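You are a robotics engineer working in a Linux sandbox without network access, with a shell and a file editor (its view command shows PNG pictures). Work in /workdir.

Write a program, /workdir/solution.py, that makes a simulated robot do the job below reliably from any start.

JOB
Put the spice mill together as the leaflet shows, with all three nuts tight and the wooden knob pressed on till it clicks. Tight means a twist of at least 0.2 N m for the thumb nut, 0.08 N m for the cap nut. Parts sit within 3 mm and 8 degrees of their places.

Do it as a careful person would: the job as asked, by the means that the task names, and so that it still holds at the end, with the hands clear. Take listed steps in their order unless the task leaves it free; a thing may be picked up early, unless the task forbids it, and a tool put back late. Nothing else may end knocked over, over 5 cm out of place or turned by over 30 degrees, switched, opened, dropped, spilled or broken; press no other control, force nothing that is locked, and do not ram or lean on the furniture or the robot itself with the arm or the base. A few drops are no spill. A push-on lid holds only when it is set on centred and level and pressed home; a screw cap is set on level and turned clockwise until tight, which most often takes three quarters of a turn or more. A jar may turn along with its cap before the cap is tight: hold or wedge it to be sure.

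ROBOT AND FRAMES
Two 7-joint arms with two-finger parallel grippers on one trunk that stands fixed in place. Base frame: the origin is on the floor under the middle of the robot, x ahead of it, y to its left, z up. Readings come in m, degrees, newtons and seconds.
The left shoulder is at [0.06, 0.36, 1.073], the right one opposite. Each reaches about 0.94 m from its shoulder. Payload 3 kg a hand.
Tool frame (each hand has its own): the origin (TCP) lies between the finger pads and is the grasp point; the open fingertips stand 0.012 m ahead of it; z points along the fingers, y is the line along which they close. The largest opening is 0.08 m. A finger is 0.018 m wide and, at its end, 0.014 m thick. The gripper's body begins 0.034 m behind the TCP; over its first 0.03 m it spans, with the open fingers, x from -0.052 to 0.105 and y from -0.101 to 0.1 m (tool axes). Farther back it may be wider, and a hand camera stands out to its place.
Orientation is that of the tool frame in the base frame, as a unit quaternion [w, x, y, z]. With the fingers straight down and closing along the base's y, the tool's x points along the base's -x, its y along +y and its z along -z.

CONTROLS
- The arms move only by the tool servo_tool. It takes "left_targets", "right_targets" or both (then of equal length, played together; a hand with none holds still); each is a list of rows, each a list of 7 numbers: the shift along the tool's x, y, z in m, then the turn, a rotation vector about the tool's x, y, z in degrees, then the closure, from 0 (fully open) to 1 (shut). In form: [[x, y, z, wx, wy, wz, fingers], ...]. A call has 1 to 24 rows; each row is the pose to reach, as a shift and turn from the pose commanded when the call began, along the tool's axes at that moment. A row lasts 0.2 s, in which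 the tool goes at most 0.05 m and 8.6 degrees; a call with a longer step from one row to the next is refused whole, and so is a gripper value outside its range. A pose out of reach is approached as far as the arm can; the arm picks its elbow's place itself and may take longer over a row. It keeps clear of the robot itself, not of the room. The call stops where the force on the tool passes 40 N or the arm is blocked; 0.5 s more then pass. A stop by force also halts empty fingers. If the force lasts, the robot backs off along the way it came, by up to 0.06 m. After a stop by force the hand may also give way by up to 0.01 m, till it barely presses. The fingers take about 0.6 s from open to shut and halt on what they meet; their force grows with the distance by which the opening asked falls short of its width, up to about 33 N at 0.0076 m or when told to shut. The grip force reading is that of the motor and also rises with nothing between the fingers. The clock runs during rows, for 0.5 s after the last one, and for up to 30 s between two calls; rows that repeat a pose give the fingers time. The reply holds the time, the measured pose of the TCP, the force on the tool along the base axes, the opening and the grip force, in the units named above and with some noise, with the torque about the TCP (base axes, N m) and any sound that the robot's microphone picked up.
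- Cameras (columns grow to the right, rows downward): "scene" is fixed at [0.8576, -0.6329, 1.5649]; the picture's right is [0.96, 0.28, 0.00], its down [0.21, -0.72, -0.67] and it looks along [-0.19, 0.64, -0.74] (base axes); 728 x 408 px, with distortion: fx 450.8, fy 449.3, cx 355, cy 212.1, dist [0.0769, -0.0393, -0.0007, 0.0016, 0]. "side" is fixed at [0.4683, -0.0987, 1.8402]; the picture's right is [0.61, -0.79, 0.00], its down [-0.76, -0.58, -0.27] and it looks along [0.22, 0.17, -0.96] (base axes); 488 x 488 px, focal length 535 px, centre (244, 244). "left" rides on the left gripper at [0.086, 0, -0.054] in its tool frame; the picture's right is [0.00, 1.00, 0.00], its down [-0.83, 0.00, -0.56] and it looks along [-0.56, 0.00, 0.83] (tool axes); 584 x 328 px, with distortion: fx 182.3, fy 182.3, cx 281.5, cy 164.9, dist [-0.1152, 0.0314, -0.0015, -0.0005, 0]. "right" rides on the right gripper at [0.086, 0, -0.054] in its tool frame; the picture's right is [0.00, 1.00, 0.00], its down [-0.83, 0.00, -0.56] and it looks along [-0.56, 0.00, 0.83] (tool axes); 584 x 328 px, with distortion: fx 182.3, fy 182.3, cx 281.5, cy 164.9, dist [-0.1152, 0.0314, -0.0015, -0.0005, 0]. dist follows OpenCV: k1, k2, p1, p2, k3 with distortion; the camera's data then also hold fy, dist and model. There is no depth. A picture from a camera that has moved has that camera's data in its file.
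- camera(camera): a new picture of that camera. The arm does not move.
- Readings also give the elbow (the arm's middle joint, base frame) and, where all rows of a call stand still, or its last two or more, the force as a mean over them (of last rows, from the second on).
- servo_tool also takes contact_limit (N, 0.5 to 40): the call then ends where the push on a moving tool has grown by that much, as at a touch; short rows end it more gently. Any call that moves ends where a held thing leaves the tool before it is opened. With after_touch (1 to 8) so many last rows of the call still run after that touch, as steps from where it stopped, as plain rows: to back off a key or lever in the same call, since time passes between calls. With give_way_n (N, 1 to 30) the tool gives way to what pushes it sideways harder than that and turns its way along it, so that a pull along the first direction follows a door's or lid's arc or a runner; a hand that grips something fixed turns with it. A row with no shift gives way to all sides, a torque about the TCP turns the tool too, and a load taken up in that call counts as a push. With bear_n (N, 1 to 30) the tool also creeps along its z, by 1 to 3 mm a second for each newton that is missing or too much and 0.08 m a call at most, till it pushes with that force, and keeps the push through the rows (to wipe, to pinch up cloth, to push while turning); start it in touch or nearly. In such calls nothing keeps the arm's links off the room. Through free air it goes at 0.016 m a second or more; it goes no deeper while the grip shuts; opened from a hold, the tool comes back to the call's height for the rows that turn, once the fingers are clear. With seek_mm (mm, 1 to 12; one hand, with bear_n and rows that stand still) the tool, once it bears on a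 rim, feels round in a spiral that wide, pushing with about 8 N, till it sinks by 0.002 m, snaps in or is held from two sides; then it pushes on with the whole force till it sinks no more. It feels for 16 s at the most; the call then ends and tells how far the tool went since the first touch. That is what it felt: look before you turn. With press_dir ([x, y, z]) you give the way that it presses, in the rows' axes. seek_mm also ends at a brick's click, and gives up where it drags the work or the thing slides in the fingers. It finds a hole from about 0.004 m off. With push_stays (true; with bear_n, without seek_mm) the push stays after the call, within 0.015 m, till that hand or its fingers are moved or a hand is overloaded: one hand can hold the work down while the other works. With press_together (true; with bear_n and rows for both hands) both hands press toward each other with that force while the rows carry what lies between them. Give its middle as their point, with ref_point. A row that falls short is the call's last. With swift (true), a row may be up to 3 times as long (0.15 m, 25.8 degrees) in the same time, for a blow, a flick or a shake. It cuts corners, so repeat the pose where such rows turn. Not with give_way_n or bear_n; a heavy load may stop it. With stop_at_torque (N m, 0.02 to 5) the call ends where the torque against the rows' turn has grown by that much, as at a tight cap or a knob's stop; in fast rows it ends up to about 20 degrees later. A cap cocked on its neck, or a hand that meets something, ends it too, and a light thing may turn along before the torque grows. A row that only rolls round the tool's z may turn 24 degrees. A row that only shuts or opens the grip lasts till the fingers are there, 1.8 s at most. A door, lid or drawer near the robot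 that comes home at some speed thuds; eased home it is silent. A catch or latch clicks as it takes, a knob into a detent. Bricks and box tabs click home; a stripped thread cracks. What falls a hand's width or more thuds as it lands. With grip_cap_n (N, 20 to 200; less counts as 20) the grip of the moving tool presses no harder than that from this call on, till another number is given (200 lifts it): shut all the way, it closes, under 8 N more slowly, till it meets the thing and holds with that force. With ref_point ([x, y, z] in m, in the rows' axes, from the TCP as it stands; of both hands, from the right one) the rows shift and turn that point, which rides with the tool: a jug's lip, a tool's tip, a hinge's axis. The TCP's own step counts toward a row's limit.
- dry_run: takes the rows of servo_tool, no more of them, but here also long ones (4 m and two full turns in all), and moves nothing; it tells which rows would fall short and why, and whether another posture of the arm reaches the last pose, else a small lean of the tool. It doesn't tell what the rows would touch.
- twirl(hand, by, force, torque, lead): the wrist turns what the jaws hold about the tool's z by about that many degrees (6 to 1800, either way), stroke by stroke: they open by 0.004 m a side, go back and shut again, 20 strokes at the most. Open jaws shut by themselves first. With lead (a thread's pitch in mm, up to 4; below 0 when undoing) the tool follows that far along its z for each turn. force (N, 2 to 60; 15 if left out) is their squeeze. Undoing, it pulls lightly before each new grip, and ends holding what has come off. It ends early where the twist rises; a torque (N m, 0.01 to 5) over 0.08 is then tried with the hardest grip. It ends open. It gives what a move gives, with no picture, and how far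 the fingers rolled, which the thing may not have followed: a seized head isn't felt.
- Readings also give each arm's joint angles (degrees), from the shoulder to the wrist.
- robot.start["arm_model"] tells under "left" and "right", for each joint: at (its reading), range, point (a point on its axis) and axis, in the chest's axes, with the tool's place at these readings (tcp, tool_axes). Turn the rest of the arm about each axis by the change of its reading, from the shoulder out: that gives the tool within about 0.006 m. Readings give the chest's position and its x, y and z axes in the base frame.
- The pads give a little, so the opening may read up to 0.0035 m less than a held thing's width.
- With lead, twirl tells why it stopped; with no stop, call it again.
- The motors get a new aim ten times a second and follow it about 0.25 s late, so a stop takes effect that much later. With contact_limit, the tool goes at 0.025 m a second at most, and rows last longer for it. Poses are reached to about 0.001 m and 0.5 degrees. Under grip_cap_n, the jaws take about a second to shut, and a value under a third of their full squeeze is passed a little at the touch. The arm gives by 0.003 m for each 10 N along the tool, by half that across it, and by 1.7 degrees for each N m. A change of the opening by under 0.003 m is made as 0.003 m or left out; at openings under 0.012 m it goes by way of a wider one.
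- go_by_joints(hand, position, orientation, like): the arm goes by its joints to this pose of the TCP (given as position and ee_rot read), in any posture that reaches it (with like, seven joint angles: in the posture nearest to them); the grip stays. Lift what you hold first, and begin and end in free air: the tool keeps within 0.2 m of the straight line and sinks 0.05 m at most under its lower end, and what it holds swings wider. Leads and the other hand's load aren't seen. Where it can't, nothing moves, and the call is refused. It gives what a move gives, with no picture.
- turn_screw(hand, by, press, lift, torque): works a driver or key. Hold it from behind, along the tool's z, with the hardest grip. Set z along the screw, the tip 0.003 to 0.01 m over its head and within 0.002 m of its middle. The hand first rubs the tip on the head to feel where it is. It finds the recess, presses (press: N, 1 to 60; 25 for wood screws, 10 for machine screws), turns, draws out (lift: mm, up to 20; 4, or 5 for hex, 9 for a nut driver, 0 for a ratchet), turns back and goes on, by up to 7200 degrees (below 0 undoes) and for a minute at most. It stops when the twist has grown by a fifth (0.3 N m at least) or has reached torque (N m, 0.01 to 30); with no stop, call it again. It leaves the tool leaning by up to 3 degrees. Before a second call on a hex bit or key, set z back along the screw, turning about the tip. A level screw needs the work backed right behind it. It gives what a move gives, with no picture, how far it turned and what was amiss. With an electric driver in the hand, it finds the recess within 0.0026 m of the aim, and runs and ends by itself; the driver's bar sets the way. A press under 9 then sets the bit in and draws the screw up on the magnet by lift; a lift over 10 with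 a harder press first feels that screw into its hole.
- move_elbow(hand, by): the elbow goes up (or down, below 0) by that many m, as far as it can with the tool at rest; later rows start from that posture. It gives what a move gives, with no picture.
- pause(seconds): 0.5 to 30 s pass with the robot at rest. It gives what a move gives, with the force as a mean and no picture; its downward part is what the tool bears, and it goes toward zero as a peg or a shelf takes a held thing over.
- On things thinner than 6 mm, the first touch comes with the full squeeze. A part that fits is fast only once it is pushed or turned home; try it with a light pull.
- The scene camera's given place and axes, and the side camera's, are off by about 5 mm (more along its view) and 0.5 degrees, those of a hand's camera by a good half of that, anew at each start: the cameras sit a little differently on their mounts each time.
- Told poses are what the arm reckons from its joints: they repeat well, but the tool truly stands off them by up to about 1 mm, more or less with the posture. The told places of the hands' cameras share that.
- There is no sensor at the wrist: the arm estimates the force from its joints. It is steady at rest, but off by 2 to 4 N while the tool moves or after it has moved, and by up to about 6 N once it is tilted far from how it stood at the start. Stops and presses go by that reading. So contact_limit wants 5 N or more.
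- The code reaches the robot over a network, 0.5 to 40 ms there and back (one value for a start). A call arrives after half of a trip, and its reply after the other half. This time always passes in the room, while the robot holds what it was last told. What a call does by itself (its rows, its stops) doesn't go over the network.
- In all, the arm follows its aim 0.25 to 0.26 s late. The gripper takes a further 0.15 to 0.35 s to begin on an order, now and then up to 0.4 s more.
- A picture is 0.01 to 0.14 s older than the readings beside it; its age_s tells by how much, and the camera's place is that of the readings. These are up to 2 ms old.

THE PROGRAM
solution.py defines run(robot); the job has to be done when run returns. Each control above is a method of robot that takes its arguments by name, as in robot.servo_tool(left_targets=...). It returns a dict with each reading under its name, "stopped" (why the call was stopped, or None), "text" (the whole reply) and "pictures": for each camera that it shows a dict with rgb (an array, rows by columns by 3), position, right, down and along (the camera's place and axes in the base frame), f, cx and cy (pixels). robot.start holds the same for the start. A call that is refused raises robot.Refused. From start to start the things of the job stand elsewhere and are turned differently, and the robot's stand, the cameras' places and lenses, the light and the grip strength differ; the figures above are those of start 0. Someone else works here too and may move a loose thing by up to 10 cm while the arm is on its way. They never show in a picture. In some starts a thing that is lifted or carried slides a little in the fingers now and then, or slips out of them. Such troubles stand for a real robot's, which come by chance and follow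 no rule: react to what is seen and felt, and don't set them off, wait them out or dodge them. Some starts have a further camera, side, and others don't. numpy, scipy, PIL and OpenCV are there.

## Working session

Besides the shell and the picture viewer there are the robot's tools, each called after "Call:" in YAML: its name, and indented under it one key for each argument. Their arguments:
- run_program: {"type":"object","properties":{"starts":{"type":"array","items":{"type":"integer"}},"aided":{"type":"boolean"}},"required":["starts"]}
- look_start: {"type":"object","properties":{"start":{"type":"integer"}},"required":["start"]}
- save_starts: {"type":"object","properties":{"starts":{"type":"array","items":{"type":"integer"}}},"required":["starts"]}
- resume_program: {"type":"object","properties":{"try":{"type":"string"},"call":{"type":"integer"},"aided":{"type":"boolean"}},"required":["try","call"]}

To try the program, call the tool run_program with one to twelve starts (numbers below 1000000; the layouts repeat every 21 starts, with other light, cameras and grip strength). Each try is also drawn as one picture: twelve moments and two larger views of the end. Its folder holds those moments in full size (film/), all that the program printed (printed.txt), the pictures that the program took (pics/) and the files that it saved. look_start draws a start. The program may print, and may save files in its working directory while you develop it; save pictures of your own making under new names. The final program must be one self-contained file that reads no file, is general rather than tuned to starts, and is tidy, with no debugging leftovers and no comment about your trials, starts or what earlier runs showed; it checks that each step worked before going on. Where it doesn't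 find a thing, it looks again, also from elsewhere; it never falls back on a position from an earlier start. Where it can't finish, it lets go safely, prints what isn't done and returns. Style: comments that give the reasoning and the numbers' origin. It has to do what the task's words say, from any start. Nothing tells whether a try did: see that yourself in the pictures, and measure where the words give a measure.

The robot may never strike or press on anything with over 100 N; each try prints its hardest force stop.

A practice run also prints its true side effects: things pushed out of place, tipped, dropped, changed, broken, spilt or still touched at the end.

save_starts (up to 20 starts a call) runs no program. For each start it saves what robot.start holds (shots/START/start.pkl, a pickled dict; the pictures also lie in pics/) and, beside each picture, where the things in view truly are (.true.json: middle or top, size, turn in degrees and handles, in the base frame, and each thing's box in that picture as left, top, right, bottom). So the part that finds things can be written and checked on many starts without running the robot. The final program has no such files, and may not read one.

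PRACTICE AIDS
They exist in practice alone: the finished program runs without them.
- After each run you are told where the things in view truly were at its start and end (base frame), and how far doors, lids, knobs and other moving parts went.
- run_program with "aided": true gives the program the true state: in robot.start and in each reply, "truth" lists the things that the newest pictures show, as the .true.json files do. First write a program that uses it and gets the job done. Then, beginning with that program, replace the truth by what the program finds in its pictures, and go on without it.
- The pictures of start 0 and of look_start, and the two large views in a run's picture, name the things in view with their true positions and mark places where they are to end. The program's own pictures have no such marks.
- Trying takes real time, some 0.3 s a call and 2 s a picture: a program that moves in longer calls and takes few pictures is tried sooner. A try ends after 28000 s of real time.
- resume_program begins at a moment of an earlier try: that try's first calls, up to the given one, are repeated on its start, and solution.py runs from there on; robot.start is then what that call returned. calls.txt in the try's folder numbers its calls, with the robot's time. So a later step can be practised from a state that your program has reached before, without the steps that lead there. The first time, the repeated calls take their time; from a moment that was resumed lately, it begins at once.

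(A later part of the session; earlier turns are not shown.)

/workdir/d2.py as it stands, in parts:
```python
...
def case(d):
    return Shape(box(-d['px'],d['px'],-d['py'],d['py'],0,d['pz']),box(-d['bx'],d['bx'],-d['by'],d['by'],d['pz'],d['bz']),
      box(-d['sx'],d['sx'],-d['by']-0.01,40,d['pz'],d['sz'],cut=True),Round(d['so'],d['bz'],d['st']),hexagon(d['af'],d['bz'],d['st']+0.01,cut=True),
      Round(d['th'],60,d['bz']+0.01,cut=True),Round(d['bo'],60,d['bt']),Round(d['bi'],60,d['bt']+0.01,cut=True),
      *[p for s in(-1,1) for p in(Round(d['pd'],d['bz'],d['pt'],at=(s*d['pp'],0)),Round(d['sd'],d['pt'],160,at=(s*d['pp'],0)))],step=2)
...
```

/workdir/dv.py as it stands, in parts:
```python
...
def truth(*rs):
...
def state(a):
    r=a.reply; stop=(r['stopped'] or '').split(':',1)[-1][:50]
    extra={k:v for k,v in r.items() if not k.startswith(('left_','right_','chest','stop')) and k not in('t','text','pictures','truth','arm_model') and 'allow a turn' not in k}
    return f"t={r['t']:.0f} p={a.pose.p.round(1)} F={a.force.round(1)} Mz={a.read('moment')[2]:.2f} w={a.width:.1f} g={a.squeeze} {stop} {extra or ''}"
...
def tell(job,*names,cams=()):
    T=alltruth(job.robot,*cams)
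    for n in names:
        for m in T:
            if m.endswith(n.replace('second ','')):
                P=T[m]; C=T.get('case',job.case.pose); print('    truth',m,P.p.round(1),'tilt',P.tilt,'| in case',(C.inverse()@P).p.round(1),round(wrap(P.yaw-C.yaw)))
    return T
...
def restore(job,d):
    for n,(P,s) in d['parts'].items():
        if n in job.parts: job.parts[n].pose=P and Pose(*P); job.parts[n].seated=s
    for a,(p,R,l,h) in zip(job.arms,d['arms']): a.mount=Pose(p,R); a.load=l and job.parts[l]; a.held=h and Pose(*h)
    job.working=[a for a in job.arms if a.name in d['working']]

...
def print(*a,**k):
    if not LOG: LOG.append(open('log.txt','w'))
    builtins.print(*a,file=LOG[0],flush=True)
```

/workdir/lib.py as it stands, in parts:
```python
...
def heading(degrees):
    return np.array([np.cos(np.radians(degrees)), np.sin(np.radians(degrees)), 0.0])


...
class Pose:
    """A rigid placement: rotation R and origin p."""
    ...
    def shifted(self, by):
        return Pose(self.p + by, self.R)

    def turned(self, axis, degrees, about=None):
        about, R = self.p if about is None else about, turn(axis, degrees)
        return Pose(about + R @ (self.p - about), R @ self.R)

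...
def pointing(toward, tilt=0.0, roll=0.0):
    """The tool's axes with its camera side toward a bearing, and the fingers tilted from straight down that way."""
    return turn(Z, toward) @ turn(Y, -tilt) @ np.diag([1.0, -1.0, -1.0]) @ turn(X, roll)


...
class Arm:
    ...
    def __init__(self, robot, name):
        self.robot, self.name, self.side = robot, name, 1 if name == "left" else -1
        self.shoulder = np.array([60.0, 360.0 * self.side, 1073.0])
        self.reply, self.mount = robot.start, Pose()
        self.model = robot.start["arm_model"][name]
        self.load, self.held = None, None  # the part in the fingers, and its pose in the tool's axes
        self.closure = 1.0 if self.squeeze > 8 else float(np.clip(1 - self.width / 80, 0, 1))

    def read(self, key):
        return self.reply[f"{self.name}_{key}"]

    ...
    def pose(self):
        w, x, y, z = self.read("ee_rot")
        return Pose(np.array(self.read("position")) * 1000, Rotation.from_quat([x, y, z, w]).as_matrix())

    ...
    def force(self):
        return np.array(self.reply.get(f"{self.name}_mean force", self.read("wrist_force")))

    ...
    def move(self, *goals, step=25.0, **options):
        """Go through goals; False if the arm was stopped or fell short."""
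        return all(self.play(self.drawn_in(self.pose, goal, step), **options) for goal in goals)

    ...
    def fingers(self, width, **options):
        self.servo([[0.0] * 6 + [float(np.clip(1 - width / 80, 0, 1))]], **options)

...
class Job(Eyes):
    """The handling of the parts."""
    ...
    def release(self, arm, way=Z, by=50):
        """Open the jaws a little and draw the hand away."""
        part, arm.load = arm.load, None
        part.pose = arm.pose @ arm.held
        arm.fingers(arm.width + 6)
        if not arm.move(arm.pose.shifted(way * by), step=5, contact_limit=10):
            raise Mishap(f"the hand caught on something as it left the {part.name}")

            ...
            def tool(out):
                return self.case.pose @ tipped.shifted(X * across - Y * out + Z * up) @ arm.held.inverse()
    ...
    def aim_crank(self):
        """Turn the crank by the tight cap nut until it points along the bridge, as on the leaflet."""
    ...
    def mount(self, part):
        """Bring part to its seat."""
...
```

Call:
run_program:
  starts: [16,7,13,9]
  aided: true

```text
start 16: the program ran to its end; ended at 1441 s after 703 calls; force stops 0; side effects: none; picture: runs/025_start16/film.png
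truly, at the start (base frame, m): mill case middle [0.79, 0.061, 0.82], turned -60.0 degrees; spice drawer middle [0.703, 0.255, 0.761], turned -120.0 degrees; mill shaft middle [0.849, 0.224, 0.813], turned -89.0 degrees; cone burr middle [0.759, 0.364, 0.752], turned -101.0 degrees; ring burr middle [0.682, 0.372, 0.75], turned -124.0 degrees; brass hopper middle [0.86, 0.39, 0.761], turned -82.0 degrees; iron bridge middle [0.848, -0.149, 0.745], turned -83.0 degrees; bronze bush middle [0.679, -0.092, 0.75], turned -62.0 degrees; spacer ring middle [0.714, -0.151, 0.746], turned -99.0 degrees; crank arm middle [0.602, -0.118, 0.753], turned -76.0 degrees; thumb nut middle [0.713, -0.269, 0.748], turned -113.0 degrees; thumb nut middle [0.781, -0.218, 0.748], turned -71.0 degrees; cap nut middle [0.896, -0.272, 0.751], turned -60.0 degrees; wooden knob middle [0.659, -0.159, 0.757], turned -102.0 degrees; shaft holder middle [0.849, 0.224, 0.753], turned -89.0 degrees
truly, at the end (base frame, m): mill case middle [0.763, 0.066, 0.82], turned -59.0 degrees; spice drawer middle [0.743, 0.054, 0.775], turned -59.0 degrees; brass hopper middle [0.763, 0.068, 0.858], turned -130.0 degrees; iron bridge middle [0.763, 0.065, 0.885], turned 121.0 degrees; bronze bush middle [0.763, 0.065, 0.89], turned -42.0 degrees; spacer ring middle [0.763, 0.064, 0.906], turned -72.0 degrees; crank arm middle [0.785, 0.028, 0.924], turned -59.0 degrees; thumb nut middle [0.737, 0.109, 0.898], turned -55.0 degrees; thumb nut middle [0.789, 0.024, 0.898], turned 9.0 degrees; cap nut middle [0.763, 0.064, 0.933], turned -105.0 degrees; wooden knob middle [0.661, -0.03, 0.752], turned -79.0 degrees
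[]

start 7: the program ran to its end; ended at 1442 s after 706 calls; force stops 0; side effects: none; picture: runs/025_start7/film.png
truly, at the start (base frame, m): mill case middle [0.804, 0.091, 0.82], turned -88.0 degrees; spice drawer middle [0.648, 0.158, 0.761], turned -100.0 degrees; mill shaft middle [0.811, 0.232, 0.813], turned -64.0 degrees; cone burr middle [0.741, 0.319, 0.752], turned -102.0 degrees; ring burr middle [0.689, 0.374, 0.75], turned -90.0 degrees; brass hopper middle [0.841, 0.363, 0.761], turned -89.0 degrees; iron bridge middle [0.848, -0.106, 0.745], turned -94.0 degrees; bronze bush middle [0.784, -0.06, 0.75], turned -78.0 degrees; spacer ring middle [0.686, -0.107, 0.746], turned -117.0 degrees; crank arm middle [0.622, -0.004, 0.753], turned -70.0 degrees; thumb nut middle [0.789, -0.205, 0.748], turned -108.0 degrees; thumb nut middle [0.825, -0.329, 0.748], turned -62.0 degrees; cap nut middle [0.777, -0.273, 0.751], turned -110.0 degrees; wooden knob middle [0.677, -0.219, 0.757], turned -120.0 degrees
truly, at the end (base frame, m): mill case middle [0.792, 0.089, 0.82], turned -94.0 degrees; spice drawer middle [0.768, 0.091, 0.775], turned -94.0 degrees; cone burr middle [0.791, 0.089, 0.836], turned 85.0 degrees; brass hopper middle [0.791, 0.088, 0.858], turned -73.0 degrees; iron bridge middle [0.791, 0.088, 0.885], turned -94.0 degrees; bronze bush middle [0.791, 0.089, 0.89], turned -77.0 degrees; spacer ring middle [0.791, 0.089, 0.906], turned -95.0 degrees; crank arm middle [0.787, 0.048, 0.924], turned -95.0 degrees; thumb nut middle [0.795, 0.139, 0.898], turned -44.0 degrees; thumb nut middle [0.788, 0.039, 0.898], turned -30.0 degrees; cap nut middle [0.791, 0.089, 0.933], turned 150.0 degrees; wooden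 knob middle [0.783, 0.004, 0.938], turned -104.0 degrees
[]

start 13: the program ran to its end; ended at 1454 s after 717 calls; force stops 0; side effects: none; picture: runs/025_start13/film.png
truly, at the start (base frame, m): mill case middle [0.792, 0.06, 0.82], turned -117.0 degrees; spice drawer middle [0.623, 0.253, 0.761], turned -78.0 degrees; mill shaft middle [0.834, 0.25, 0.813], turned -109.0 degrees; cone burr middle [0.815, 0.323, 0.752], turned -103.0 degrees; ring burr middle [0.669, 0.393, 0.75], turned -118.0 degrees; brass hopper middle [0.777, 0.404, 0.761], turned -88.0 degrees; iron bridge middle [0.855, -0.119, 0.745], turned -75.0 degrees; bronze bush middle [0.749, -0.092, 0.75], turned -60.0 degrees; spacer ring middle [0.795, -0.157, 0.746], turned -93.0 degrees; crank arm middle [0.631, 0.009, 0.753], turned -100.0 degrees; thumb nut middle [0.762, -0.226, 0.748], turned -96.0 degrees; thumb nut middle [0.687, -0.315, 0.748], turned -75.0 degrees; cap nut middle [0.83, -0.295, 0.751], turned -127.0 degrees; wooden knob middle [0.675, -0.23, 0.757], turned -111.0 degrees; shaft holder middle [0.834, 0.25, 0.753], turned -109.0 degrees
truly, at the end (base frame, m): mill case middle [0.789, 0.059, 0.82], turned -117.0 degrees; spice drawer middle [0.768, 0.07, 0.775], turned -117.0 degrees; brass hopper middle [0.789, 0.059, 0.858], turned -87.0 degrees; iron bridge middle [0.789, 0.059, 0.885], turned 63.0 degrees; bronze bush middle [0.789, 0.059, 0.89], turned -60.0 degrees; spacer ring middle [0.789, 0.06, 0.906], turned -99.0 degrees; crank arm middle [0.771, 0.022, 0.924], turned -116.0 degrees; thumb nut middle [0.811, 0.104, 0.898], turned -84.0 degrees; thumb nut middle [0.766, 0.015, 0.898], turned -33.0 degrees; cap nut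 middle [0.79, 0.06, 0.933], turned 147.0 degrees; wooden knob middle [0.752, -0.017, 0.938], turned -111.0 degrees
[]

start 9: the program ran to its end; ended at 1386 s after 669 calls; force stops 0; side effects: none; picture: runs/025_start9/film.png
truly, at the start (base frame, m): mill case middle [0.755, 0.069, 0.82], turned -78.0 degrees; spice drawer middle [0.715, 0.216, 0.761], turned -81.0 degrees; mill shaft middle [0.827, 0.252, 0.813], turned -81.0 degrees; cone burr middle [0.758, 0.294, 0.752], turned -63.0 degrees; ring burr middle [0.599, 0.306, 0.75], turned -68.0 degrees; brass hopper middle [0.873, 0.372, 0.761], turned -53.0 degrees; iron bridge middle [0.826, -0.152, 0.745], turned -89.0 degrees; bronze bush middle [0.641, -0.026, 0.75], turned -105.0 degrees; spacer ring middle [0.756, -0.172, 0.746], turned -95.0 degrees; crank arm middle [0.676, -0.133, 0.753], turned -114.0 degrees; thumb nut middle [0.768, -0.232, 0.748], turned -91.0 degrees; thumb nut middle [0.803, -0.341, 0.748], turned -78.0 degrees; cap nut middle [0.878, -0.292, 0.751], turned -114.0 degrees; wooden knob middle [0.578, -0.151, 0.757], turned -100.0 degrees; shaft holder middle [0.827, 0.252, 0.753], turned -81.0 degrees
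truly, at the end (base frame, m): mill case middle [0.755, 0.069, 0.82], turned -79.0 degrees; spice drawer middle [0.732, 0.065, 0.775], turned -79.0 degrees; cone burr middle [0.754, 0.07, 0.836], turned 161.0 degrees; brass hopper middle [0.755, 0.07, 0.858], turned -40.0 degrees; iron bridge middle [0.754, 0.069, 0.885], turned -79.0 degrees; bronze bush middle [0.754, 0.069, 0.89], turned -123.0 degrees; spacer ring middle [0.754, 0.069, 0.906], turned -93.0 degrees; crank arm middle [0.76, 0.028, 0.924], turned -81.0 degrees; thumb nut middle [0.745, 0.118, 0.898], turned -64.0 degrees; thumb nut middle [0.765, 0.02, 0.898], turned -33.0 degrees; cap nut middle [0.754, 0.069, 0.933], turned 156.0 degrees; wooden knob middle [0.767, -0.015, 0.938], turned -83.0 degrees
[]
```

```bash
cd /workdir; for s in 16 7 13 9; do echo == $s; grep -n "MISHAP\|unw\|drawn\|Trace" runs/025_start$s/log.txt | cut -c1-200; done; echo; sed -n '/plan crank at.*goal.*912/,$p' runs/025_start9/log.txt | grep -v "twirl t=.*None\|confirm" | cut -c1-230
```

```text
== 16
5:  drawn t=48 p=[701.7  87.4 771.2] F=[1.1 0.2 2.1] Mz=0.09 w=35.7 g=33.2  the force on the tool changed by as much as was a  [-36.65  13.34   0.  ] [-27.4   8.9   0.5]
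12:  unwind t=67 p=[674.4 271.4 795. ] F=[ 0.1 -1.4 -3. ] Mz=-0.03 w=59.5 g=33.2   [-22.5, 47.1, 21.8, 100.9, -137.0, -9.7, -82.6]
13:  unwound t=75 p=[ 634.6   -1.4 1070.1] F=[ 1.5  0.2 -0.9] Mz=-0.06 w=59.5 g=33.0   [40.2, 16.8, -1.9, 102.0, -40.2, 53.3, -90.7]
85:  unwind t=384 p=[ 712.2 -270.1  784. ] F=[ 0.7 -1.5 -1.3] Mz=0.11 w=25.7 g=32.7   [8.0, 43.8, -7.2, 101.2, -113.5, -0.7, -58.9]
86:  unwound t=389 p=[ 737.9  114.1 1069.6] F=[ 0.  -1.6 -0.4] Mz=0.16 w=25.7 g=33.2   [34.4, 36.5, 1.0, 78.8, -8.0, 29.9, -168.3]
== 7
9:  drawn t=75 p=[748.2  46.8 771.6] F=[11.3 -1.2 -2.3] Mz=-0.75 w=35.6 g=23.7   [-19.73   7.18   0.  ] [-12.7   1.7  -0.1]
13:  unwind t=82 p=[702.8  44.7 792. ] F=[-0.4  6.2  0.6] Mz=-0.58 w=74.9 g=0.0   [12.2, 56.0, 26.8, 88.8, -114.6, 37.9, -60.9]
14:  unwound t=87 p=[ 593.9  219.2 1070.7] F=[0.3 1.5 0.9] Mz=-0.13 w=74.9 g=0.0   [51.8, 28.1, -6.2, 94.8, -35.2, 16.6, -132.3]
== 13
5:  drawn t=53 p=[728.4  38.9 770.4] F=[12.1 -1.6 -2.2] Mz=-0.01 w=35.6 g=39.0   [-8.46  3.08  0.  ] [-3.2 -0.6  0.2]
80:  unwind t=358 p=[ 498.9 -418.7 1081.4] F=[ 0.   0.2 -1.8] Mz=-0.14 w=42.6 g=0.1   [-123.3, 36.0, 123.4, 135.2, -31.7, 69.7, -161.8]
81:  unwound t=366 p=[ 752.3 -228.  1070.2] F=[-1.8  0.2 -0.5] Mz=-0.26 w=42.6 g=0.2   [-51.9, 36.0, 68.0, 107.7, -22.4, 29.5, -204.1]
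86:  unwind t=386 p=[ 500.4  419.3 1080.4] F=[ 1.4 -0.6  0.3] Mz=0.02 w=43.1 g=0.0   [-124.4, 34.3, 123.9, 134.9, -29.9, 69.1, -163.2]
87:  unwound t=395 p=[ 754.5 -148.8 1070.8] F=[ 2.2 -1.   0. ] Mz=-0.14 w=43.1 g=0.0   [30.4, 42.2, 8.0, 74.1, 8.5, 20.0, -198.6]
151:MISHAP the fingers did not get the crank ['t=859 p=[639.4  48.5 756.4] F=[ 1.  -0.9 -0. ] Mz=0.01 w=22.4 g=38.2  ']
157:MISHAP the fingers did not get the crank ['t=879 p=[640.2  47.5 757.3] F=[-2.2 -0.9  0.3] Mz=-0.34 w=22.4 g=39.2  ']
168:  unwind t=927 p=[ 499.9 -420.2 1079.8] F=[-0.2  0.1 -0.5] Mz=-0.09 w=42.3 g=0.1   [-127.1, 32.6, 125.8, 135.5, -28.1, 67.7, -165.1]
169:  unwound t=936 p=[ 750.2 -301.4 1069.8] F=[-0.4 -0.4 -1.4] Mz=-0.23 w=42.3 g=0.1   [4.9, 12.8, -0.5, 114.6, -19.1, 19.3, -152.5]
== 9
6:MISHAP the drawer is not where it was ['t=49 p=[682.9 211.2 818.5] F=[1.  1.7 1.2] Mz=0.06 w=75.0 g=0.0  ']
17:  unwind t=106 p=[595.4 237.2 794.6] F=[ 0.6  1.7 -1.8] Mz=-0.02 w=59.7 g=22.8   [-93.6, -74.6, 132.9, 81.3, 22.0, 10.4, -132.8]
18:  unwound t=113 p=[ 611.2   39.  1069.6] F=[ 0.   2.2 -1.3] Mz=-0.02 w=59.7 g=22.7   [36.7, 11.1, -2.3, 116.5, -58.6, 17.9, -106.4]
39:  unwind t=189 p=[752.5 292.8 791.2] F=[-1.3  2.5 -0.4] Mz=-0.33 w=23.3 g=23.5   [-22.2, 49.2, 30.8, 102.3, -111.6, 33.0, -65.5]
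40:  unwound t=195 p=[ 749.7   68.6 1070.5] F=[ 0.7  2.  -0.3] Mz=-0.28 w=23.3 g=22.7   [29.0, 22.4, -5.6, 99.7, -43.3, 27.7, -114.5]

plan crank at [693.1 -94.6 740. ] yaw -114.0 lean 0.0: left cost 4.3 tilt 10 wind 46->82 goal [756.2  67.3 912. ] yaw -78.4 lean 0.0 t=776 J=[ -43  -22   33  137   13   63 -198]
  #97 sight crank moved [-0.  -0.1  0. ] 0.7 q 0.51 | case [-1.8  1.9  0. ] 0.4 q 0.89 w=22.6
  insert t=833 p=[754.2  69.  928.3] F=[0.7 3.1 2.5] Mz=-0.05 w=22.6 g=23.1  the force on the tool changed by as much as was a  crank -0.1 [0. 0. 0.] 0
    truth crank [755.   67.9 902. ] tilt 7 | in case [  1.   -0.2 162. ] 7
   dumped crank t 837.2
plan cap nut at [ 878. -292.  740.] yaw -114.0 lean 0.0: right cost 0.2 tilt 35 wind -4->32 goal [754.3  69.2 922. ] yaw -78.0 lean 0.0 t=810 J=[  -8  -19    0  138    0   61 -188]
  #103 sight cap nut moved [-0.1 -1.3  0. ] 0.0 q 0.81 | case [ 1.2 -1.5  0. ] -0.5 q 1.00 w=26.0
  insert t=868 p=[755.6  68.7 948. ] F=[ 0.3  1.5 -0.4] Mz=0.01 w=26.0 g=22.8  the force on the tool changed by as much as was a  cap nut 6.4 [0. 0. 0.] 0
    truth cap nut [755.  69. 928.] tilt 0 | in case [  0.   0. 188.] 1
   dumped cap nut t 871.7
  fenced t=884 p=[773.8 -21.4 909.3] F=[ 2.8  1.  -3.4] Mz=0.13 w=26.2 g=0.0  
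  case [-2.17  1.88  0.  ] 0.64 0.89
    truth cap nut [756.  68. 928.] tilt 1 | in case [  1.2   0.8 188. ] -91
    truth crank [754.7  67.4 900. ] tilt 9 | in case [  1.6  -0.6 160. ] -1
    truth cap nut [754.  67. 927.] tilt 1 | in case [  1.8  -1.4 187. ] -85
    truth crank [754.   67.2 900. ] tilt 8 | in case [  1.5  -1.3 160. ] 0
    truth cap nut [755.  68. 926.] tilt 1 | in case [  1.   -0.2 186. ] -76
    truth crank [754.7  67.4 900. ] tilt 8 | in case [  1.6  -0.6 160. ] -1
    truth cap nut [754.  67. 925.] tilt 1 | in case [  1.8  -1.4 185. ] -67
    truth crank [754.   66.2 900. ] tilt 8 | in case [  2.5  -1.5 160. ] 0
    truth cap nut [755.  67. 924.] tilt 1 | in case [  2.   -0.4 184. ] -57
    truth crank [754.7  67.4 904. ] tilt 6 | in case [  1.6  -0.6 164. ] -1
    truth cap nut [754.  67. 923.] tilt 1 | in case [  1.8  -1.4 183. ] -49
    truth crank [754.   67.2 907. ] tilt 3 | in case [  1.5  -1.3 167. ] 0
    truth cap nut [754.  67. 922.] tilt 1 | in case [  1.8  -1.4 182. ] 46
    truth crank [754.   67.2 909. ] tilt 2 | in case [  1.5  -1.3 169. ] 0
    truth cap nut [754.  67. 922.] tilt 1 | in case [  1.8  -1.4 182. ] -34
    truth crank [754.   67.2 910. ] tilt 1 | in case [  1.5  -1.3 170. ] 0
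    truth cap nut [754.  67. 922.] tilt 1 | in case [  1.8  -1.4 182. ] -127
    truth crank [754.   67.2 909. ] tilt 2 | in case [  1.5  -1.3 169. ] 0
    truth cap nut [753.  67. 922.] tilt 1 | in case [  1.6  -2.3 182. ] 145
    truth crank [753.3  67.1 910. ] tilt 2 | in case [  1.6  -2.1 170. ] 1
    truth cap nut [754.  67. 922.] tilt 1 | in case [  1.8  -1.4 182. ] 41
    truth crank [754.   67.2 910. ] tilt 2 | in case [  1.5  -1.3 170. ] 0
    truth cap nut [753.  67. 922.] tilt 1 | in case [  1.6  -2.3 182. ] -50
    truth crank [752.8  66.8 910. ] tilt 2 | in case [  1.8  -2.5 170. ] 3
    truth cap nut [754.  67. 922.] tilt 1 | in case [  1.8  -1.4 182. ] -132
    truth crank [754.   67.2 909. ] tilt 2 | in case [  1.5  -1.3 169. ] 0
  case [ 1.45 -0.39  0.  ] -0.12 0.93
    truth crank [754.   67.2 909. ] tilt 2 | in case [  1.5  -1.3 169. ] 0
    truth cap nut [754.  67. 922.] tilt 1 | in case [  1.8  -1.4 182. ] -132
plan knob at [ 578. -151.  740.] yaw -100.0 lean 0.0: left cost 0.1 tilt 35 wind -30->-20 goal [770.1 -14.5 922. ] yaw -89.7 lean 0.0 t=1291 J=[ 14  44  14  68 -10  70 -50]
  #144 sight knob moved [0.  0.2 0. ] 0.0 q 0.70 | case [-1.6 -0.4  0. ] -0.0 q 0.94 w=24.8
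  insert t=1320 p=[769.  -16.3 960.8] F=[0.4 0.6 3.2] Mz=-0.32 w=24.8 g=22.2  the force on the tool changed by as much as was a  knob 4.9 [0. 0. 0.] 0
  press in grip t=1323 p=[768.9 -15.9 950.5] F=[-0.2 -2.4  5.5] Mz=-0.05 w=24.8 g=22.8  
    truth knob [768. -16. 917.] tilt 1 | in case [ 85.9  -3.5 177. ] -11
    truth crank [753.7  69.4 904. ] tilt 5 | in case [ -0.6  -1.2 164. ] -1
    truth knob [768. -15. 921.] tilt 2 | in case [ 84.9  -3.3 181. ] -17
    truth crank [753.7  69.4 910. ] tilt 2 | in case [ -0.6  -1.2 170. ] -1
  press 8 t=1335 p=[768.6 -15.8 962.7] F=[ 0.9 -1.2 12. ] Mz=-0.06 w=0.0 g=17.8   -8.299997071991129
    truth knob [768. -17. 912.] tilt 4 | in case [ 86.9  -3.6 172. ] -16
    truth crank [754.4  68.5 901. ] tilt 8 | in case [  0.4  -0.7 161. ] -2
    truth knob [768. -15. 921.] tilt 1 | in case [ 84.9  -3.3 181. ] -16
  press 15 t=1341 p=[768.8 -16.  962.5] F=[-0.1  0.2  9.7] Mz=-0.10 w=0.0 g=18.3   -8.499997071991174
    truth knob [768. -17. 912.] tilt 4 | in case [ 86.9  -3.6 172. ] -14
    truth crank [754.4  68.5 901. ] tilt 8 | in case [  0.4  -0.7 161. ] -2
    truth knob [767. -15. 921.] tilt 1 | in case [ 84.7  -4.2 181. ] -14
  press 22 t=1348 p=[768.3 -15.5 963.1] F=[ 0.6 -1.4  9.8] Mz=-0.02 w=0.0 g=18.4   -7.899997071991265
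    truth knob [767. -17. 913.] tilt 3 | in case [ 86.7  -4.6 173. ] -13
    truth crank [754.2  68.6 901. ] tilt 8 | in case [  0.2  -0.9 161. ] -3
    truth knob [767. -15. 921.] tilt 1 | in case [ 84.7  -4.2 181. ] -11
  press 30 t=1354 p=[768.1 -15.8 962.6] F=[ 0.8  0.4 10. ] Mz=-0.16 w=0.0 g=18.1   -8.399997071991152
    truth knob [766. -17. 912.] tilt 4 | in case [ 86.5  -5.6 172. ] -11
    truth crank [754.2  67.6 901. ] tilt 8 | in case [  1.2  -1.1 161. ] -3
    truth knob [766. -15. 921.] tilt 1 | in case [ 84.6  -5.2 181. ] -10
  press 35 t=1361 p=[768.7 -15.9 962.9] F=[ 0.3 -0.6  8.9] Mz=-0.14 w=0.0 g=18.2   -8.099997071991197
    truth knob [766. -18. 912.] tilt 4 | in case [ 87.5  -5.8 172. ] -9
    truth crank [754.2  67.6 901. ] tilt 8 | in case [  1.2  -1.1 161. ] -3
    truth knob [766. -15. 921.] tilt 1 | in case [ 84.6  -5.2 181. ] -7
    truth knob [766. -15. 921.] tilt 1 | in case [ 84.6  -5.2 181. ] -7
   dumped knob t 1363.7
  case [0.78 0.55 0.  ] -0.09 0.91
  case [-0.03  0.12  0.  ] 0.16 0.94
  case [ 0.22 -0.09  0.  ] -0.1 0.9
    truth crank [753.4  69.5 910. ] tilt 2 | in case [ -0.8  -1.4 170. ] -2
    truth knob [767. -15. 921.] tilt 2 | in case [ 84.7  -4.2 181. ] -4
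    truth case [755.  69. 740.] tilt 0 | in case [0. 0. 0.] 0
```

View /workdir/runs/025_start9/film.png

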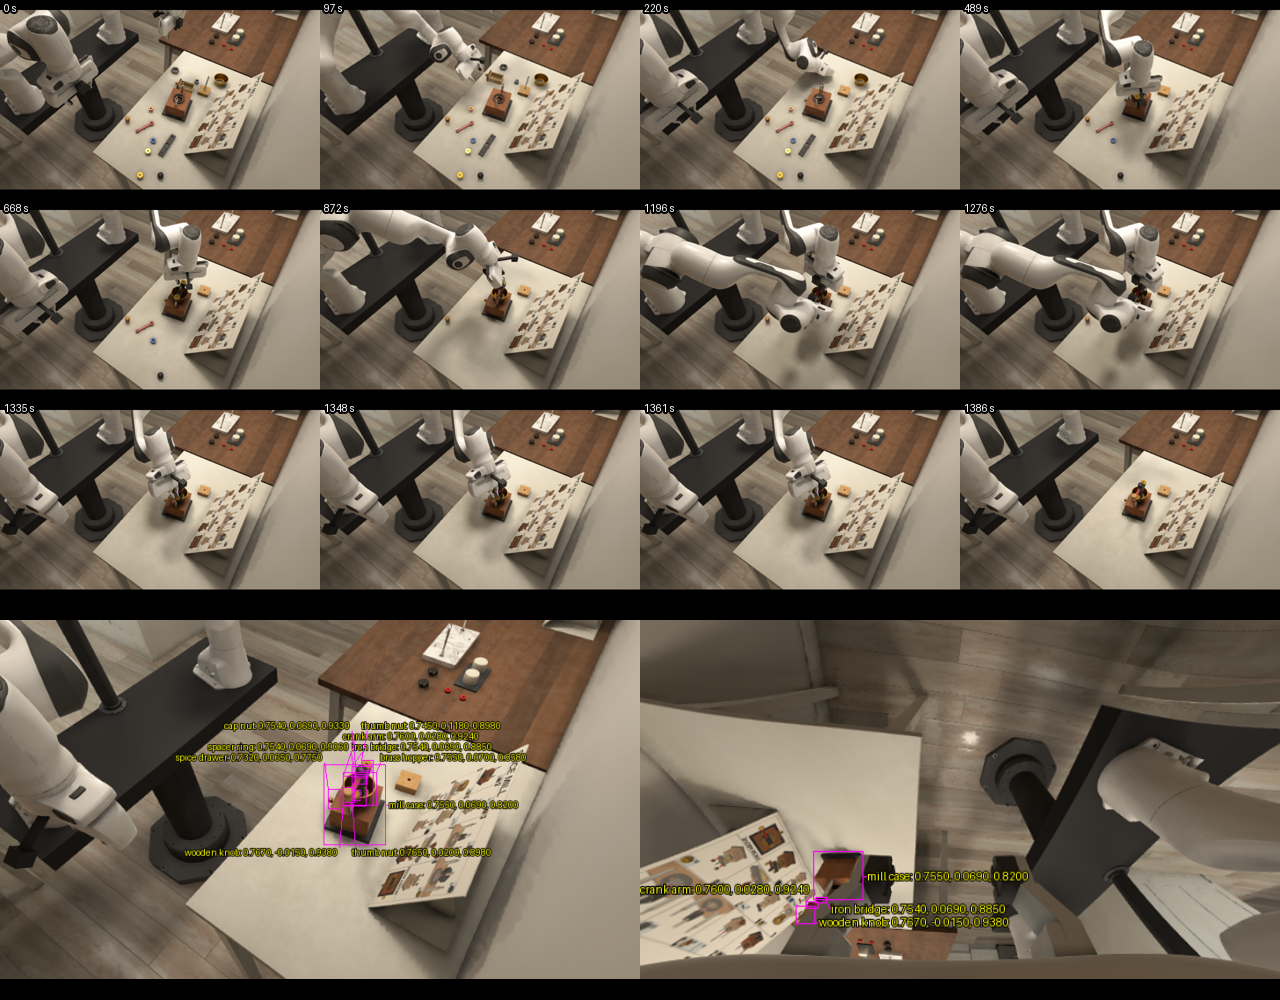

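```bash
cd /workdir; for s in 9 7; do echo == $s; sed -n '/fenced/,/plan knob/p' runs/025_start$s/log.txt | grep "twirl" | tail -9 | cut -c1-220; done; for s in 16 7 13; do echo == $s;  sed -n '/fenced/,/plan knob/p' runs/025_start$s/log.txt | grep "truth" | tail -10 | cut -c1-120;  sed -n '/plan knob/,$p' runs/025_start$s/log.txt | grep -v "confirm" | head -22 | cut -c1-200; done; echo; grep "twirl" runs/025_start7/log.txt | head -10 | cut -c1-250; grep -h heard runs/025_*/log.txt | cut -c1-200
```

```text
== 9
  twirl t=1140 p=[753.8  69.1 940.3] F=[-0.1  1.1  1.3] Mz=-0.13 w=41.4 g=0.1  {'fingers rolled': 90.0, 'strokes': 2} -90.12 None
  twirl t=1151 p=[753.7  69.  939.4] F=[0.1 1.8 0.7] Mz=-0.05 w=41.4 g=0.0  {'fingers rolled': 90.0, 'strokes': 2} -89.86 None
  twirl t=1163 p=[753.7  68.5 939.7] F=[-0.4  0.5  2.6] Mz=-0.03 w=41.3 g=0.1  {'fingers rolled': 90.0, 'strokes': 2} -90.12 None
  twirl t=1175 p=[754.9  69.3 939.7] F=[0.4 1.9 1.6] Mz=-0.08 w=40.9 g=0.1  {'fingers rolled': 90.0, 'strokes': 2} -89.76 None
  twirl t=1196 p=[754.7  69.4 939.2] F=[-0.6  0.4  1.6] Mz=-0.01 w=40.9 g=0.0  {'fingers rolled': 90.0, 'strokes': 2} -63.3 None
  twirl t=1215 p=[753.6  68.6 938.7] F=[1.4 0.9 1. ] Mz=-0.08 w=41.0 g=0.1  {'fingers rolled': 90.0, 'strokes': 3} -95.4 None
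  twirl t=1236 p=[753.9  68.7 938.7] F=[-0.3  0.8  1.9] Mz=-0.05 w=40.4 g=0.0  {'fingers rolled': 90.0, 'strokes': 2} -62.72 None
  twirl t=1254 p=[754.1  68.9 939. ] F=[-1.4  1.7 -0.1] Mz=-0.10 w=41.4 g=0.1  {'fingers rolled': 90.0, 'strokes': 3} -91.4 None
  twirl t=1276 p=[754.8  69.4 938.7] F=[-1.   1.8  1.8] Mz=-0.04 w=40.9 g=0.1  {'fingers rolled': 90.0, 'strokes': 3} -67.79 None
== 7
  twirl t=1194 p=[791.4  88.3 940.2] F=[ 0.7 -0.4 -1.3] Mz=0.08 w=41.0 g=0.0  {'fingers rolled': 90.0, 'strokes': 2} -89.76 None
  twirl t=1205 p=[791.2  88.3 940.1] F=[ 0.1  1.1 -1.3] Mz=0.12 w=41.0 g=0.1  {'fingers rolled': 90.0, 'strokes': 2} -90.12 None
  twirl t=1216 p=[791.9  88.6 940.2] F=[ 0.9  1.  -1.8] Mz=0.08 w=40.7 g=0.0  {'fingers rolled': 90.0, 'strokes': 2} -89.9 None
  twirl t=1227 p=[791.7  88.  940. ] F=[ 0.8  1.2 -1.2] Mz=0.00 w=41.0 g=0.2  {'fingers rolled': 90.0, 'strokes': 2} -90.12 None
  twirl t=1248 p=[791.7  88.3 939.5] F=[ 0.7  0.7 -0.9] Mz=-0.05 w=40.3 g=0.0  {'fingers rolled': 90.0, 'strokes': 2} -61.54 None
  twirl t=1268 p=[791.1  87.9 939.5] F=[ 0.   0.8 -1.7] Mz=-0.04 w=41.0 g=0.0  {'fingers rolled': 90.0, 'strokes': 3} -104.66 None
  twirl t=1289 p=[792.3  87.6 939.5] F=[ 0.2  0.3 -0.7] Mz=0.15 w=41.0 g=0.2  {'fingers rolled': 90.0, 'strokes': 3} -65.58 None
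  twirl t=1308 p=[791.9  87.9 939.7] F=[-0.4  0.6 -1.6] Mz=-0.12 w=41.0 g=0.1  {'fingers rolled': 90.0, 'strokes': 3} -101.21 None
  twirl t=1329 p=[790.8  87.4 939.5] F=[ 0.5  0.3 -2. ] Mz=0.01 w=41.4 g=0.1  {'fingers rolled': 90.0, 'strokes': 3} -68.66 None
== 16
    truth cap nut [761.  66. 922.] tilt 1 | in case [ -1.   -1.7 182. ] 153
    truth crank [761.4  65.7 910. ] tilt 2 | in case [ -0.6  -1.5 170. ] -57
    truth cap nut [761.  65. 922.] tilt 1 | in case [ -0.2  -2.2 182. ] 59
    truth crank [761.   65.4 910. ] tilt 2 | in case [ -0.5  -2.  170. ] -61
    truth cap nut [761.  65. 922.] tilt 1 | in case [ -0.2  -2.2 182. ] -28
    truth crank [761.4  65.7 910. ] tilt 2 | in case [ -0.6  -1.5 170. ] -57
    truth cap nut [763.  64. 922.] tilt 1 | in case [  1.7  -1.  182. ] -101
    truth crank [762.6  64.  909. ] tilt 2 | in case [  1.5  -1.3 169. ] -62
    truth crank [763.4  65.  909. ] tilt 2 | in case [  1.   -0.2 169. ] 0
    truth cap nut [763.  64. 922.] tilt 1 | in case [  1.7  -1.  182. ] -40
plan knob at [ 659. -159.  740.] yaw -102.0 lean 0.0: left cost 0.1 tilt 35 wind -32->-20 goal [805.8  -7.3 922. ] yaw -89.8 lean 0.5 t=1354 J=[ 17  46   9  62  -7  72 -34]
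  #158 sight knob moved [-0.8  0.2  0. ] 0.0 q 0.71 | case [-0.7  1.3  0. ] 0.1 q 0.97 w=24.5
  insert t=1384 p=[806.4  -6.3 960.8] F=[-1.2 -0.6  1.5] Mz=0.00 w=24.5 g=32.5  the force on the tool changed by as much as was a  knob 5.62 [0. 0. 0.] 0
  press in grip t=1387 p=[806.4  -6.5 960.6] F=[-0.5  0.1  0.8] Mz=0.06 w=24.5 g=32.8  the force on the tool changed by as much as was a 
    truth knob [807.  -7. 927.] tilt 2 | in case [8.52e+01 1.00e-01 1.87e+02] -30
    truth crank [763.7  63.6 900. ] tilt 8 | in case [  2.4  -0.6 160. ] 1
    truth knob [661. -30. 731.] tilt 81 | in case [  29.8 -136.9   -9. ] -20
    truth crank [763.4  64.  909. ] tilt 2 | in case [  1.9  -0.7 169. ] 0
  press 8 t=1398 p=[805.2  -6.6 959.8] F=[ 0.1 -0.2  0.4] Mz=-0.14 w=0.0 g=25.9   -11.183820813147122
    truth knob [661. -30. 731.] tilt 81 | in case [  29.8 -136.9   -9. ] -20
    truth crank [763.4  64.  909. ] tilt 2 | in case [  1.9  -0.7 169. ] 0
    truth knob [661. -30. 731.] tilt 81 | in case [  29.8 -136.9   -9. ] -20
  press 15 t=1405 p=[805.1  -6.5 959.7] F=[-0.4 -1.5  1.3] Mz=0.02 w=0.0 g=25.4   -11.283820813147031
    truth knob [661. -30. 731.] tilt 81 | in case [  29.8 -136.9   -9. ] -20
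    truth crank [763.4  64.  909. ] tilt 2 | in case [  1.9  -0.7 169. ] 0
    truth knob [661. -30. 731.] tilt 81 | in case [  29.8 -136.9   -9. ] -20
  press 22 t=1413 p=[805.2  -6.2 959.8] F=[ 0.3 -1.5  0.2] Mz=-0.05 w=0.0 g=25.7   -11.183820813147122
    truth knob [661. -30. 731.] tilt 81 | in case [  29.8 -136.9   -9. ] -20
    truth crank [763.4  64.  909. ] tilt 2 | in case [  1.9  -0.7 169. ] 0
    truth knob [661. -30. 731.] tilt 81 | in case [  29.8 -136.9   -9. ] -20
  press 30 t=1420 p=[804.9  -5.9 959.6] F=[ 0.8 -1.5  0.7] Mz=-0.07 w=0.0 g=25.9   -11.383820813147054
    truth knob [661. -30. 731.] tilt 81 | in case [  29.8 -136.9   -9. ] -20
== 7
    truth cap nut [790.  87. 922.] tilt 1 | in case [  2.1  -1.9 182. ] 135
    truth crank [789.2  86.9 910. ] tilt 1 | in case [  2.2  -2.7 170. ] 1
    truth cap nut [792.  86. 922.] tilt 1 | in case [  3.    0.2 182. ] 54
    truth crank [791.7  86.8 909. ] tilt 2 | in case [  2.2  -0.2 169. ] -1
    truth cap nut [790.  86. 922.] tilt 1 | in case [  3.1  -1.8 182. ] -37
    truth crank [790.  87. 910.] tilt 2 | in case [  2.1  -1.9 170. ] 4
    truth cap nut [790.  86. 922.] tilt 1 | in case [  3.1  -1.8 182. ] -139
    truth crank [789.9  86.9 910. ] tilt 2 | in case [  2.2  -1.9 170. ] 0
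    truth crank [790.7  86.8 909. ] tilt 2 | in case [  2.2  -1.2 169. ] -1
    truth cap nut [791.  86. 922.] tilt 1 | in case [  3.1  -0.8 182. ] -131
plan knob at [ 677. -219.  740.] yaw -120.0 lean 0.0: left cost 0.1 tilt 35 wind -30->-15 goal [783.5   4.2 922. ] yaw -105.1 lean 0.1 t=1344 J=[ 13  52  13  53 -11  76 -69]
  #153 sight knob moved [-0.   0.3  0. ] 0.0 q 0.83 | case [0.4 0.2 0. ] -0.0 q 0.94 w=24.8
  insert t=1374 p=[784.6   3.  959.8] F=[-1.1 -0.1  0. ] Mz=0.15 w=24.8 g=24.0  the force on the tool changed by as much as was a  knob 4.9 [0. 0. 0.] 0
  press in grip t=1376 p=[785.    3.2 949.4] F=[-0.9 -1.2  2.9] Mz=-0.08 w=24.8 g=24.3  
    truth knob [784.   4. 917.] tilt 1 | in case [ 85.4  -2.1 177. ] -12
    truth crank [790.9  88.9 904. ] tilt 5 | in case [  0.2  -1.1 164. ] 0
    truth knob [784.   4. 921.] tilt 2 | in case [ 85.4  -2.1 181. ] -12
    truth crank [790.7  88.8 910. ] tilt 2 | in case [  0.3  -1.3 170. ] -1
  press 8 t=1389 p=[783.1   3.2 963.5] F=[-0.8 -3.1  7.2] Mz=0.11 w=0.0 g=19.3   -7.498910237436348
    truth knob [783.   2. 913.] tilt 3 | in case [ 87.4  -2.9 173. ] -12
    truth crank [790.7  87.8 901. ] tilt 8 | in case [  1.3  -1.3 161. ] -1
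    truth knob [784.   4. 921.] tilt 1 | in case [ 85.4  -2.1 181. ] -12
  press 15 t=1395 p=[784.2   3.9 962.8] F=[-0.2  0.8  4. ] Mz=0.03 w=0.0 g=19.0   -8.198910237436394
    truth knob [783.   2. 912.] tilt 4 | in case [ 87.4  -2.9 172. ] -12
    truth crank [790.7  87.8 901. ] tilt 8 | in case [  1.3  -1.3 161. ] -1
    truth knob [783.   4. 921.] tilt 1 | in case [ 85.4  -3.  181. ] -13
  press 22 t=1402 p=[783.1   3.  963.1] F=[-1.2  0.3  4.6] Mz=-0.07 w=0.0 g=18.3   -7.898910237436439
    truth knob [782.   2. 913.] tilt 3 | in case [ 87.5  -3.9 173. ] -12
    truth crank [791.4  87.8 901. ] tilt 8 | in case [  1.3  -0.5 161. ] -2
    truth knob [783.   4. 921.] tilt 1 | in case [ 85.4  -3.  181. ] -13
  press 30 t=1408 p=[783.5   3.4 962.7] F=[-0.2  0.2  5.3] Mz=0.04 w=0.0 g=18.5   -8.298910237436303
    truth knob [782.   2. 912.] tilt 3 | in case [ 87.5  -3.9 172. ] -12
== 13
    truth cap nut [787.  58. 922.] tilt 1 | in case [  1.8  -1.3 182. ] 156
    truth crank [787.4  58.7 910. ] tilt 1 | in case [  0.9  -1.3 170. ] 1
    truth cap nut [788.  58. 922.] tilt 1 | in case [  1.3  -0.4 182. ] 68
    truth crank [787.7  58.1 911. ] tilt 1 | in case [  1.4  -0.7 171. ] -1
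    truth cap nut [788.  58. 922.] tilt 1 | in case [  1.3  -0.4 182. ] 1
    truth crank [787.7  58.1 910. ] tilt 1 | in case [  1.4  -0.7 170. ] -1
    truth cap nut [788.  58. 922.] tilt 1 | in case [  1.3  -0.4 182. ] -83
    truth crank [787.7  58.1 910. ] tilt 1 | in case [  1.4  -0.7 170. ] 2
    truth crank [787.7  58.1 910. ] tilt 1 | in case [  1.4  -0.7 170. ] 2
    truth cap nut [788.  58. 922.] tilt 1 | in case [  1.3  -0.4 182. ] -83
plan knob at [ 675. -230.  740.] yaw -111.0 lean 0.0: left cost 0.1 tilt 35 wind -31->-16 goal [752.7 -16.9 922. ] yaw -96.0 lean 0.1 t=1373 J=[ 16  57  14  44 -12  80 -91]
  #165 sight knob moved [-0.4 -0.2  0. ] 0.0 q 0.71 | case [ 0.1 -0.5  0. ] -0.0 q 0.96 w=24.4
  insert t=1402 p=[752.6 -17.3 960.6] F=[ 1.6 -1.5  1.5] Mz=-0.03 w=24.4 g=38.7  the force on the tool changed by as much as was a  knob 5.5 [0. 0. 0.] 0
  press in grip t=1405 p=[752.2 -17.4 960.5] F=[ 1.6 -0.7  2.4] Mz=-0.05 w=24.4 g=39.0  the force on the tool changed by as much as was a 
    truth knob [753. -17. 928.] tilt 0 | in case [ 84.1   2.4 188. ] 21
    truth crank [787.7  57.1 900. ] tilt 8 | in case [  2.3  -0.2 160. ] 2
    truth knob [751. -19. 920.] tilt 2 | in case [ 86.8   1.6 180. ] 6
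    truth crank [788.4  57.7 909. ] tilt 2 | in case [  1.4   0.  169. ] 1
  press 8 t=1416 p=[752.6 -18.2 963.2] F=[-0.4 -3.7  9.5] Mz=0.00 w=0.0 g=30.5   -7.799128275445469
    truth knob [751. -20. 913.] tilt 4 | in case [ 87.6   2.  173. ] 6
    truth crank [788.4  57.7 900. ] tilt 8 | in case [  1.4   0.  160. ] 1
    truth knob [752. -18. 921.] tilt 1 | in case [ 85.4   2.  181. ] 6
  press 15 t=1422 p=[752.7 -18.4 962.7] F=[ 1.4 -2.1  6.6] Mz=-0.04 w=0.0 g=30.6   -8.299128275445355
    truth knob [752. -19. 912.] tilt 4 | in case [ 86.3   2.4 172. ] 6
    truth crank [789.4  58.7 901. ] tilt 8 | in case [  0.    0.5 161. ] 1
    truth knob [752. -18. 921.] tilt 1 | in case [ 85.4   2.  181. ] 6
  press 22 t=1429 p=[751.9 -18.4 963.2] F=[ 1.3 -2.4  7.5] Mz=0.02 w=0.0 g=30.5   -7.799128275445469
    truth knob [751. -19. 913.] tilt 3 | in case [ 86.8   1.6 173. ] 6
    truth crank [789.4  58.7 901. ] tilt 8 | in case [  0.    0.5 161. ] 1
    truth knob [752. -17. 921.] tilt 1 | in case [ 84.5   1.5 181. ] 6
  press 30 t=1435 p=[751.8 -18.5 963.2] F=[ 1.3 -4.7  7.3] Mz=-0.12 w=0.0 g=30.3   -7.799128275445469
    truth knob [751. -19. 913.] tilt 3 | in case [ 86.8   1.6 173. ] 6

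  twirl t=549 p=[793.9  41.9 910.9] F=[ 1.7 -0.5 -1.8] Mz=0.03 w=40.7 g=0.1  {'fingers rolled': 1050.0, 'strokes': 7} -151.56 None
  twirl t=609 p=[791.9  40.2 909.8] F=[ 0.7  1.  -2.5] Mz=0.02 w=40.7 g=0.0  {'fingers rolled': 720.0, 'strokes': 6} 27.31 None
  twirl t=617 p=[789.6  41.1 912.1] F=[ 1.7 -0.9 -2.4] Mz=0.00 w=40.7 g=0.1  {'fingers rolled': 120.0, 'strokes': 2} -92.38 None
  twirl t=633 p=[788.6  38.6 912.1] F=[ 0.6  0.4 -2.8] Mz=0.08 w=39.6 g=0.1  {'fingers rolled': 120.0, 'strokes': 2} -92.86 None
  twirl t=649 p=[788.4  38.6 911.8] F=[ 0.8  0.4 -2.3] Mz=-0.24 w=39.6 g=0.1  {'fingers rolled': 120.0, 'strokes': 2} -92.74 None
  twirl t=724 p=[794.4 138.8 911. ] F=[ 0.9  0.1 -1.4] Mz=-0.04 w=41.4 g=0.1  {'fingers rolled': 1050.0, 'strokes': 7} -150.44 None
  twirl t=774 p=[795.  138.4 908.6] F=[-0.   1.2 -2. ] Mz=-0.06 w=41.4 g=0.1  {'fingers rolled': 720.0, 'strokes': 5} -150.91 None
  twirl t=790 p=[794.2 138.6 908.5] F=[ 0.6  0.4 -1.9] Mz=-0.01 w=41.0 g=0.0  {'fingers rolled': 120.0, 'strokes': 2} -151.16 None
  twirl t=807 p=[794.6 138.3 908.8] F=[-0.2  1.4 -0.8] Mz=-0.13 w=41.0 g=0.1  {'fingers rolled': 120.0, 'strokes': 2} -151.16 None
  twirl t=823 p=[794.6 138.3 908.7] F=[ 0.3  1.2 -1.7] Mz=-0.09 w=41.0 g=0.1  {'fingers rolled': 120.0, 'strokes': 2} -151.16 None
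```

```bash
cd /workdir; grep -n "twirl" runs/025_start9/calls.txt | tail -8; grep -A4 " 1163" runs/025_start9/calls.txt | head; grep "truth cone\|truth shaft" runs/025_start9/log.txt; python3 -c "
import pickle
print(pickle.load(open('runs/024_start9/truth.pkl','rb'))['cap nut'][2])"; grep -n "restore\|base64\|b64" x1[0-2].py xc.py | head
```

```text
535:535 1151.2 s twirl
537:537 1162.6 s twirl
541:541 1174.7 s twirl
545:545 1195.5 s twirl
549:549 1214.6 s twirl
553:553 1235.6 s twirl
557:557 1254.4 s twirl
561:561 1275.8 s twirl
    truth shaft [755.  69. 800.] tilt 0 | in case [ 0.  0. 60.] 1
    truth cone [755.  69. 824.] tilt 0 | in case [ 0.  0. 84.] 0
{'name': 'cap nut', 'centre': [0.878, -0.292, 0.751], 'size': [0.027, 0.027, 0.021], 'yaw': -114.0, 'tilt': 0, 'foot_top_z': [0.74, 0.761]}
```

```bash
cd /workdir; cat > emb.py <<'EOF'
import sys,base64
print("import base64; STATE=pickle.loads(base64.b64decode(%r))"%base64.b64encode(open(sys.argv[1],'rb').read()))
EOF
cat > y3.py <<'EOF'
def run(robot):
    job=Job(robot); L,R=job.arms; restore(job,STATE); job.working=[L,R]
    try: work(job)
    except Exception: print(traceback.format_exc(),[state(a) for a in job.arms]); tell(job,'case','crank','cap nut')
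def work(job):
    robot=job.robot; L,R=job.arms; cap=job.parts['cap nut']; crank=job.parts['crank']
    fence=R.pose; tool=Pose([*L.pose.p[:2],939.5],pointing(fence.yaw+225)); t=np.cross(Z,heading(crank.pose.yaw))
    def rd():
        r=robot.pause(seconds=1.0); L.reply=r; R.reply=r
        return R.force@t*0.085, L.read('moment')[2]
    L.move(tool); print('base',np.round([rd() for _ in range(3)],3).tolist(), [k for k in L.reply if 'mean' in k or 'moment' in k])
    for rep in range(2):
        L.move(tool); L.fingers(0); out=[]
        for a in range(4,93,4):
            L.move(tool.turned(Z,-a)); out.append(rd())
        print('right',[round(o[0],3) for o in out]); print('left',[round(o[1],2) for o in out]); tell(job,'cap nut','crank','cone')
        L.fingers(36); print('open',rd())
    for q in (0.08,0.09,0.10,0.11,0.12,0.13):
        L.move(tool); t0=L.reply['t']; L.reply=robot.twirl(hand='left',by=90,force=15,torque=q,lead=1.0); print(q,round(L.reply['t']-t0),state(L),L.reply['stopped'])
    cap.pose=job.case.pose@cap.seat
    L.move(L.pose.shifted(Z*45)); R.fingers(50); R.move(fence.shifted(heading(fence.yaw)*40))
    job.aim_crank(); k=job.parts['knob']; k.short=-5
    job.mount(k)
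def press(self,a,seat):
    tell(self,'knob','crank','cap nut'); P=a.pose
    for d in range(1,14):
        a.move(P.shifted(-Z*d),step=1); h=a.reply.get('heard'); a.reply=self.robot.pause(seconds=1); print('  press',d,h,state(a)); 
        if d%2==0 or h: tell(self,'knob','crank','cap nut','case')
        if h or a.force[2]>32: break
    a.move(P.shifted(Z*6),step=2); self.release(a); tell(self,'knob','crank','cap nut','case')
Job.press=press
EOF
python3 emb.py "runs/025_start9/cap nut.state" > tmp/st.py; cat lib.py dv.py tmp/st.py y3.py > solution.py; sed -i 's/robot.start\["arm_model"\]\[name\]/robot.start.get("arm_model", MODEL)[name]/' solution.py; python3 -c "
import pickle; print('MODEL=',pickle.load(open('shots/9/start.pkl','rb'))['arm_model'])" | tee tmp/model.py >> solution.py
```

```text
(no output)
```

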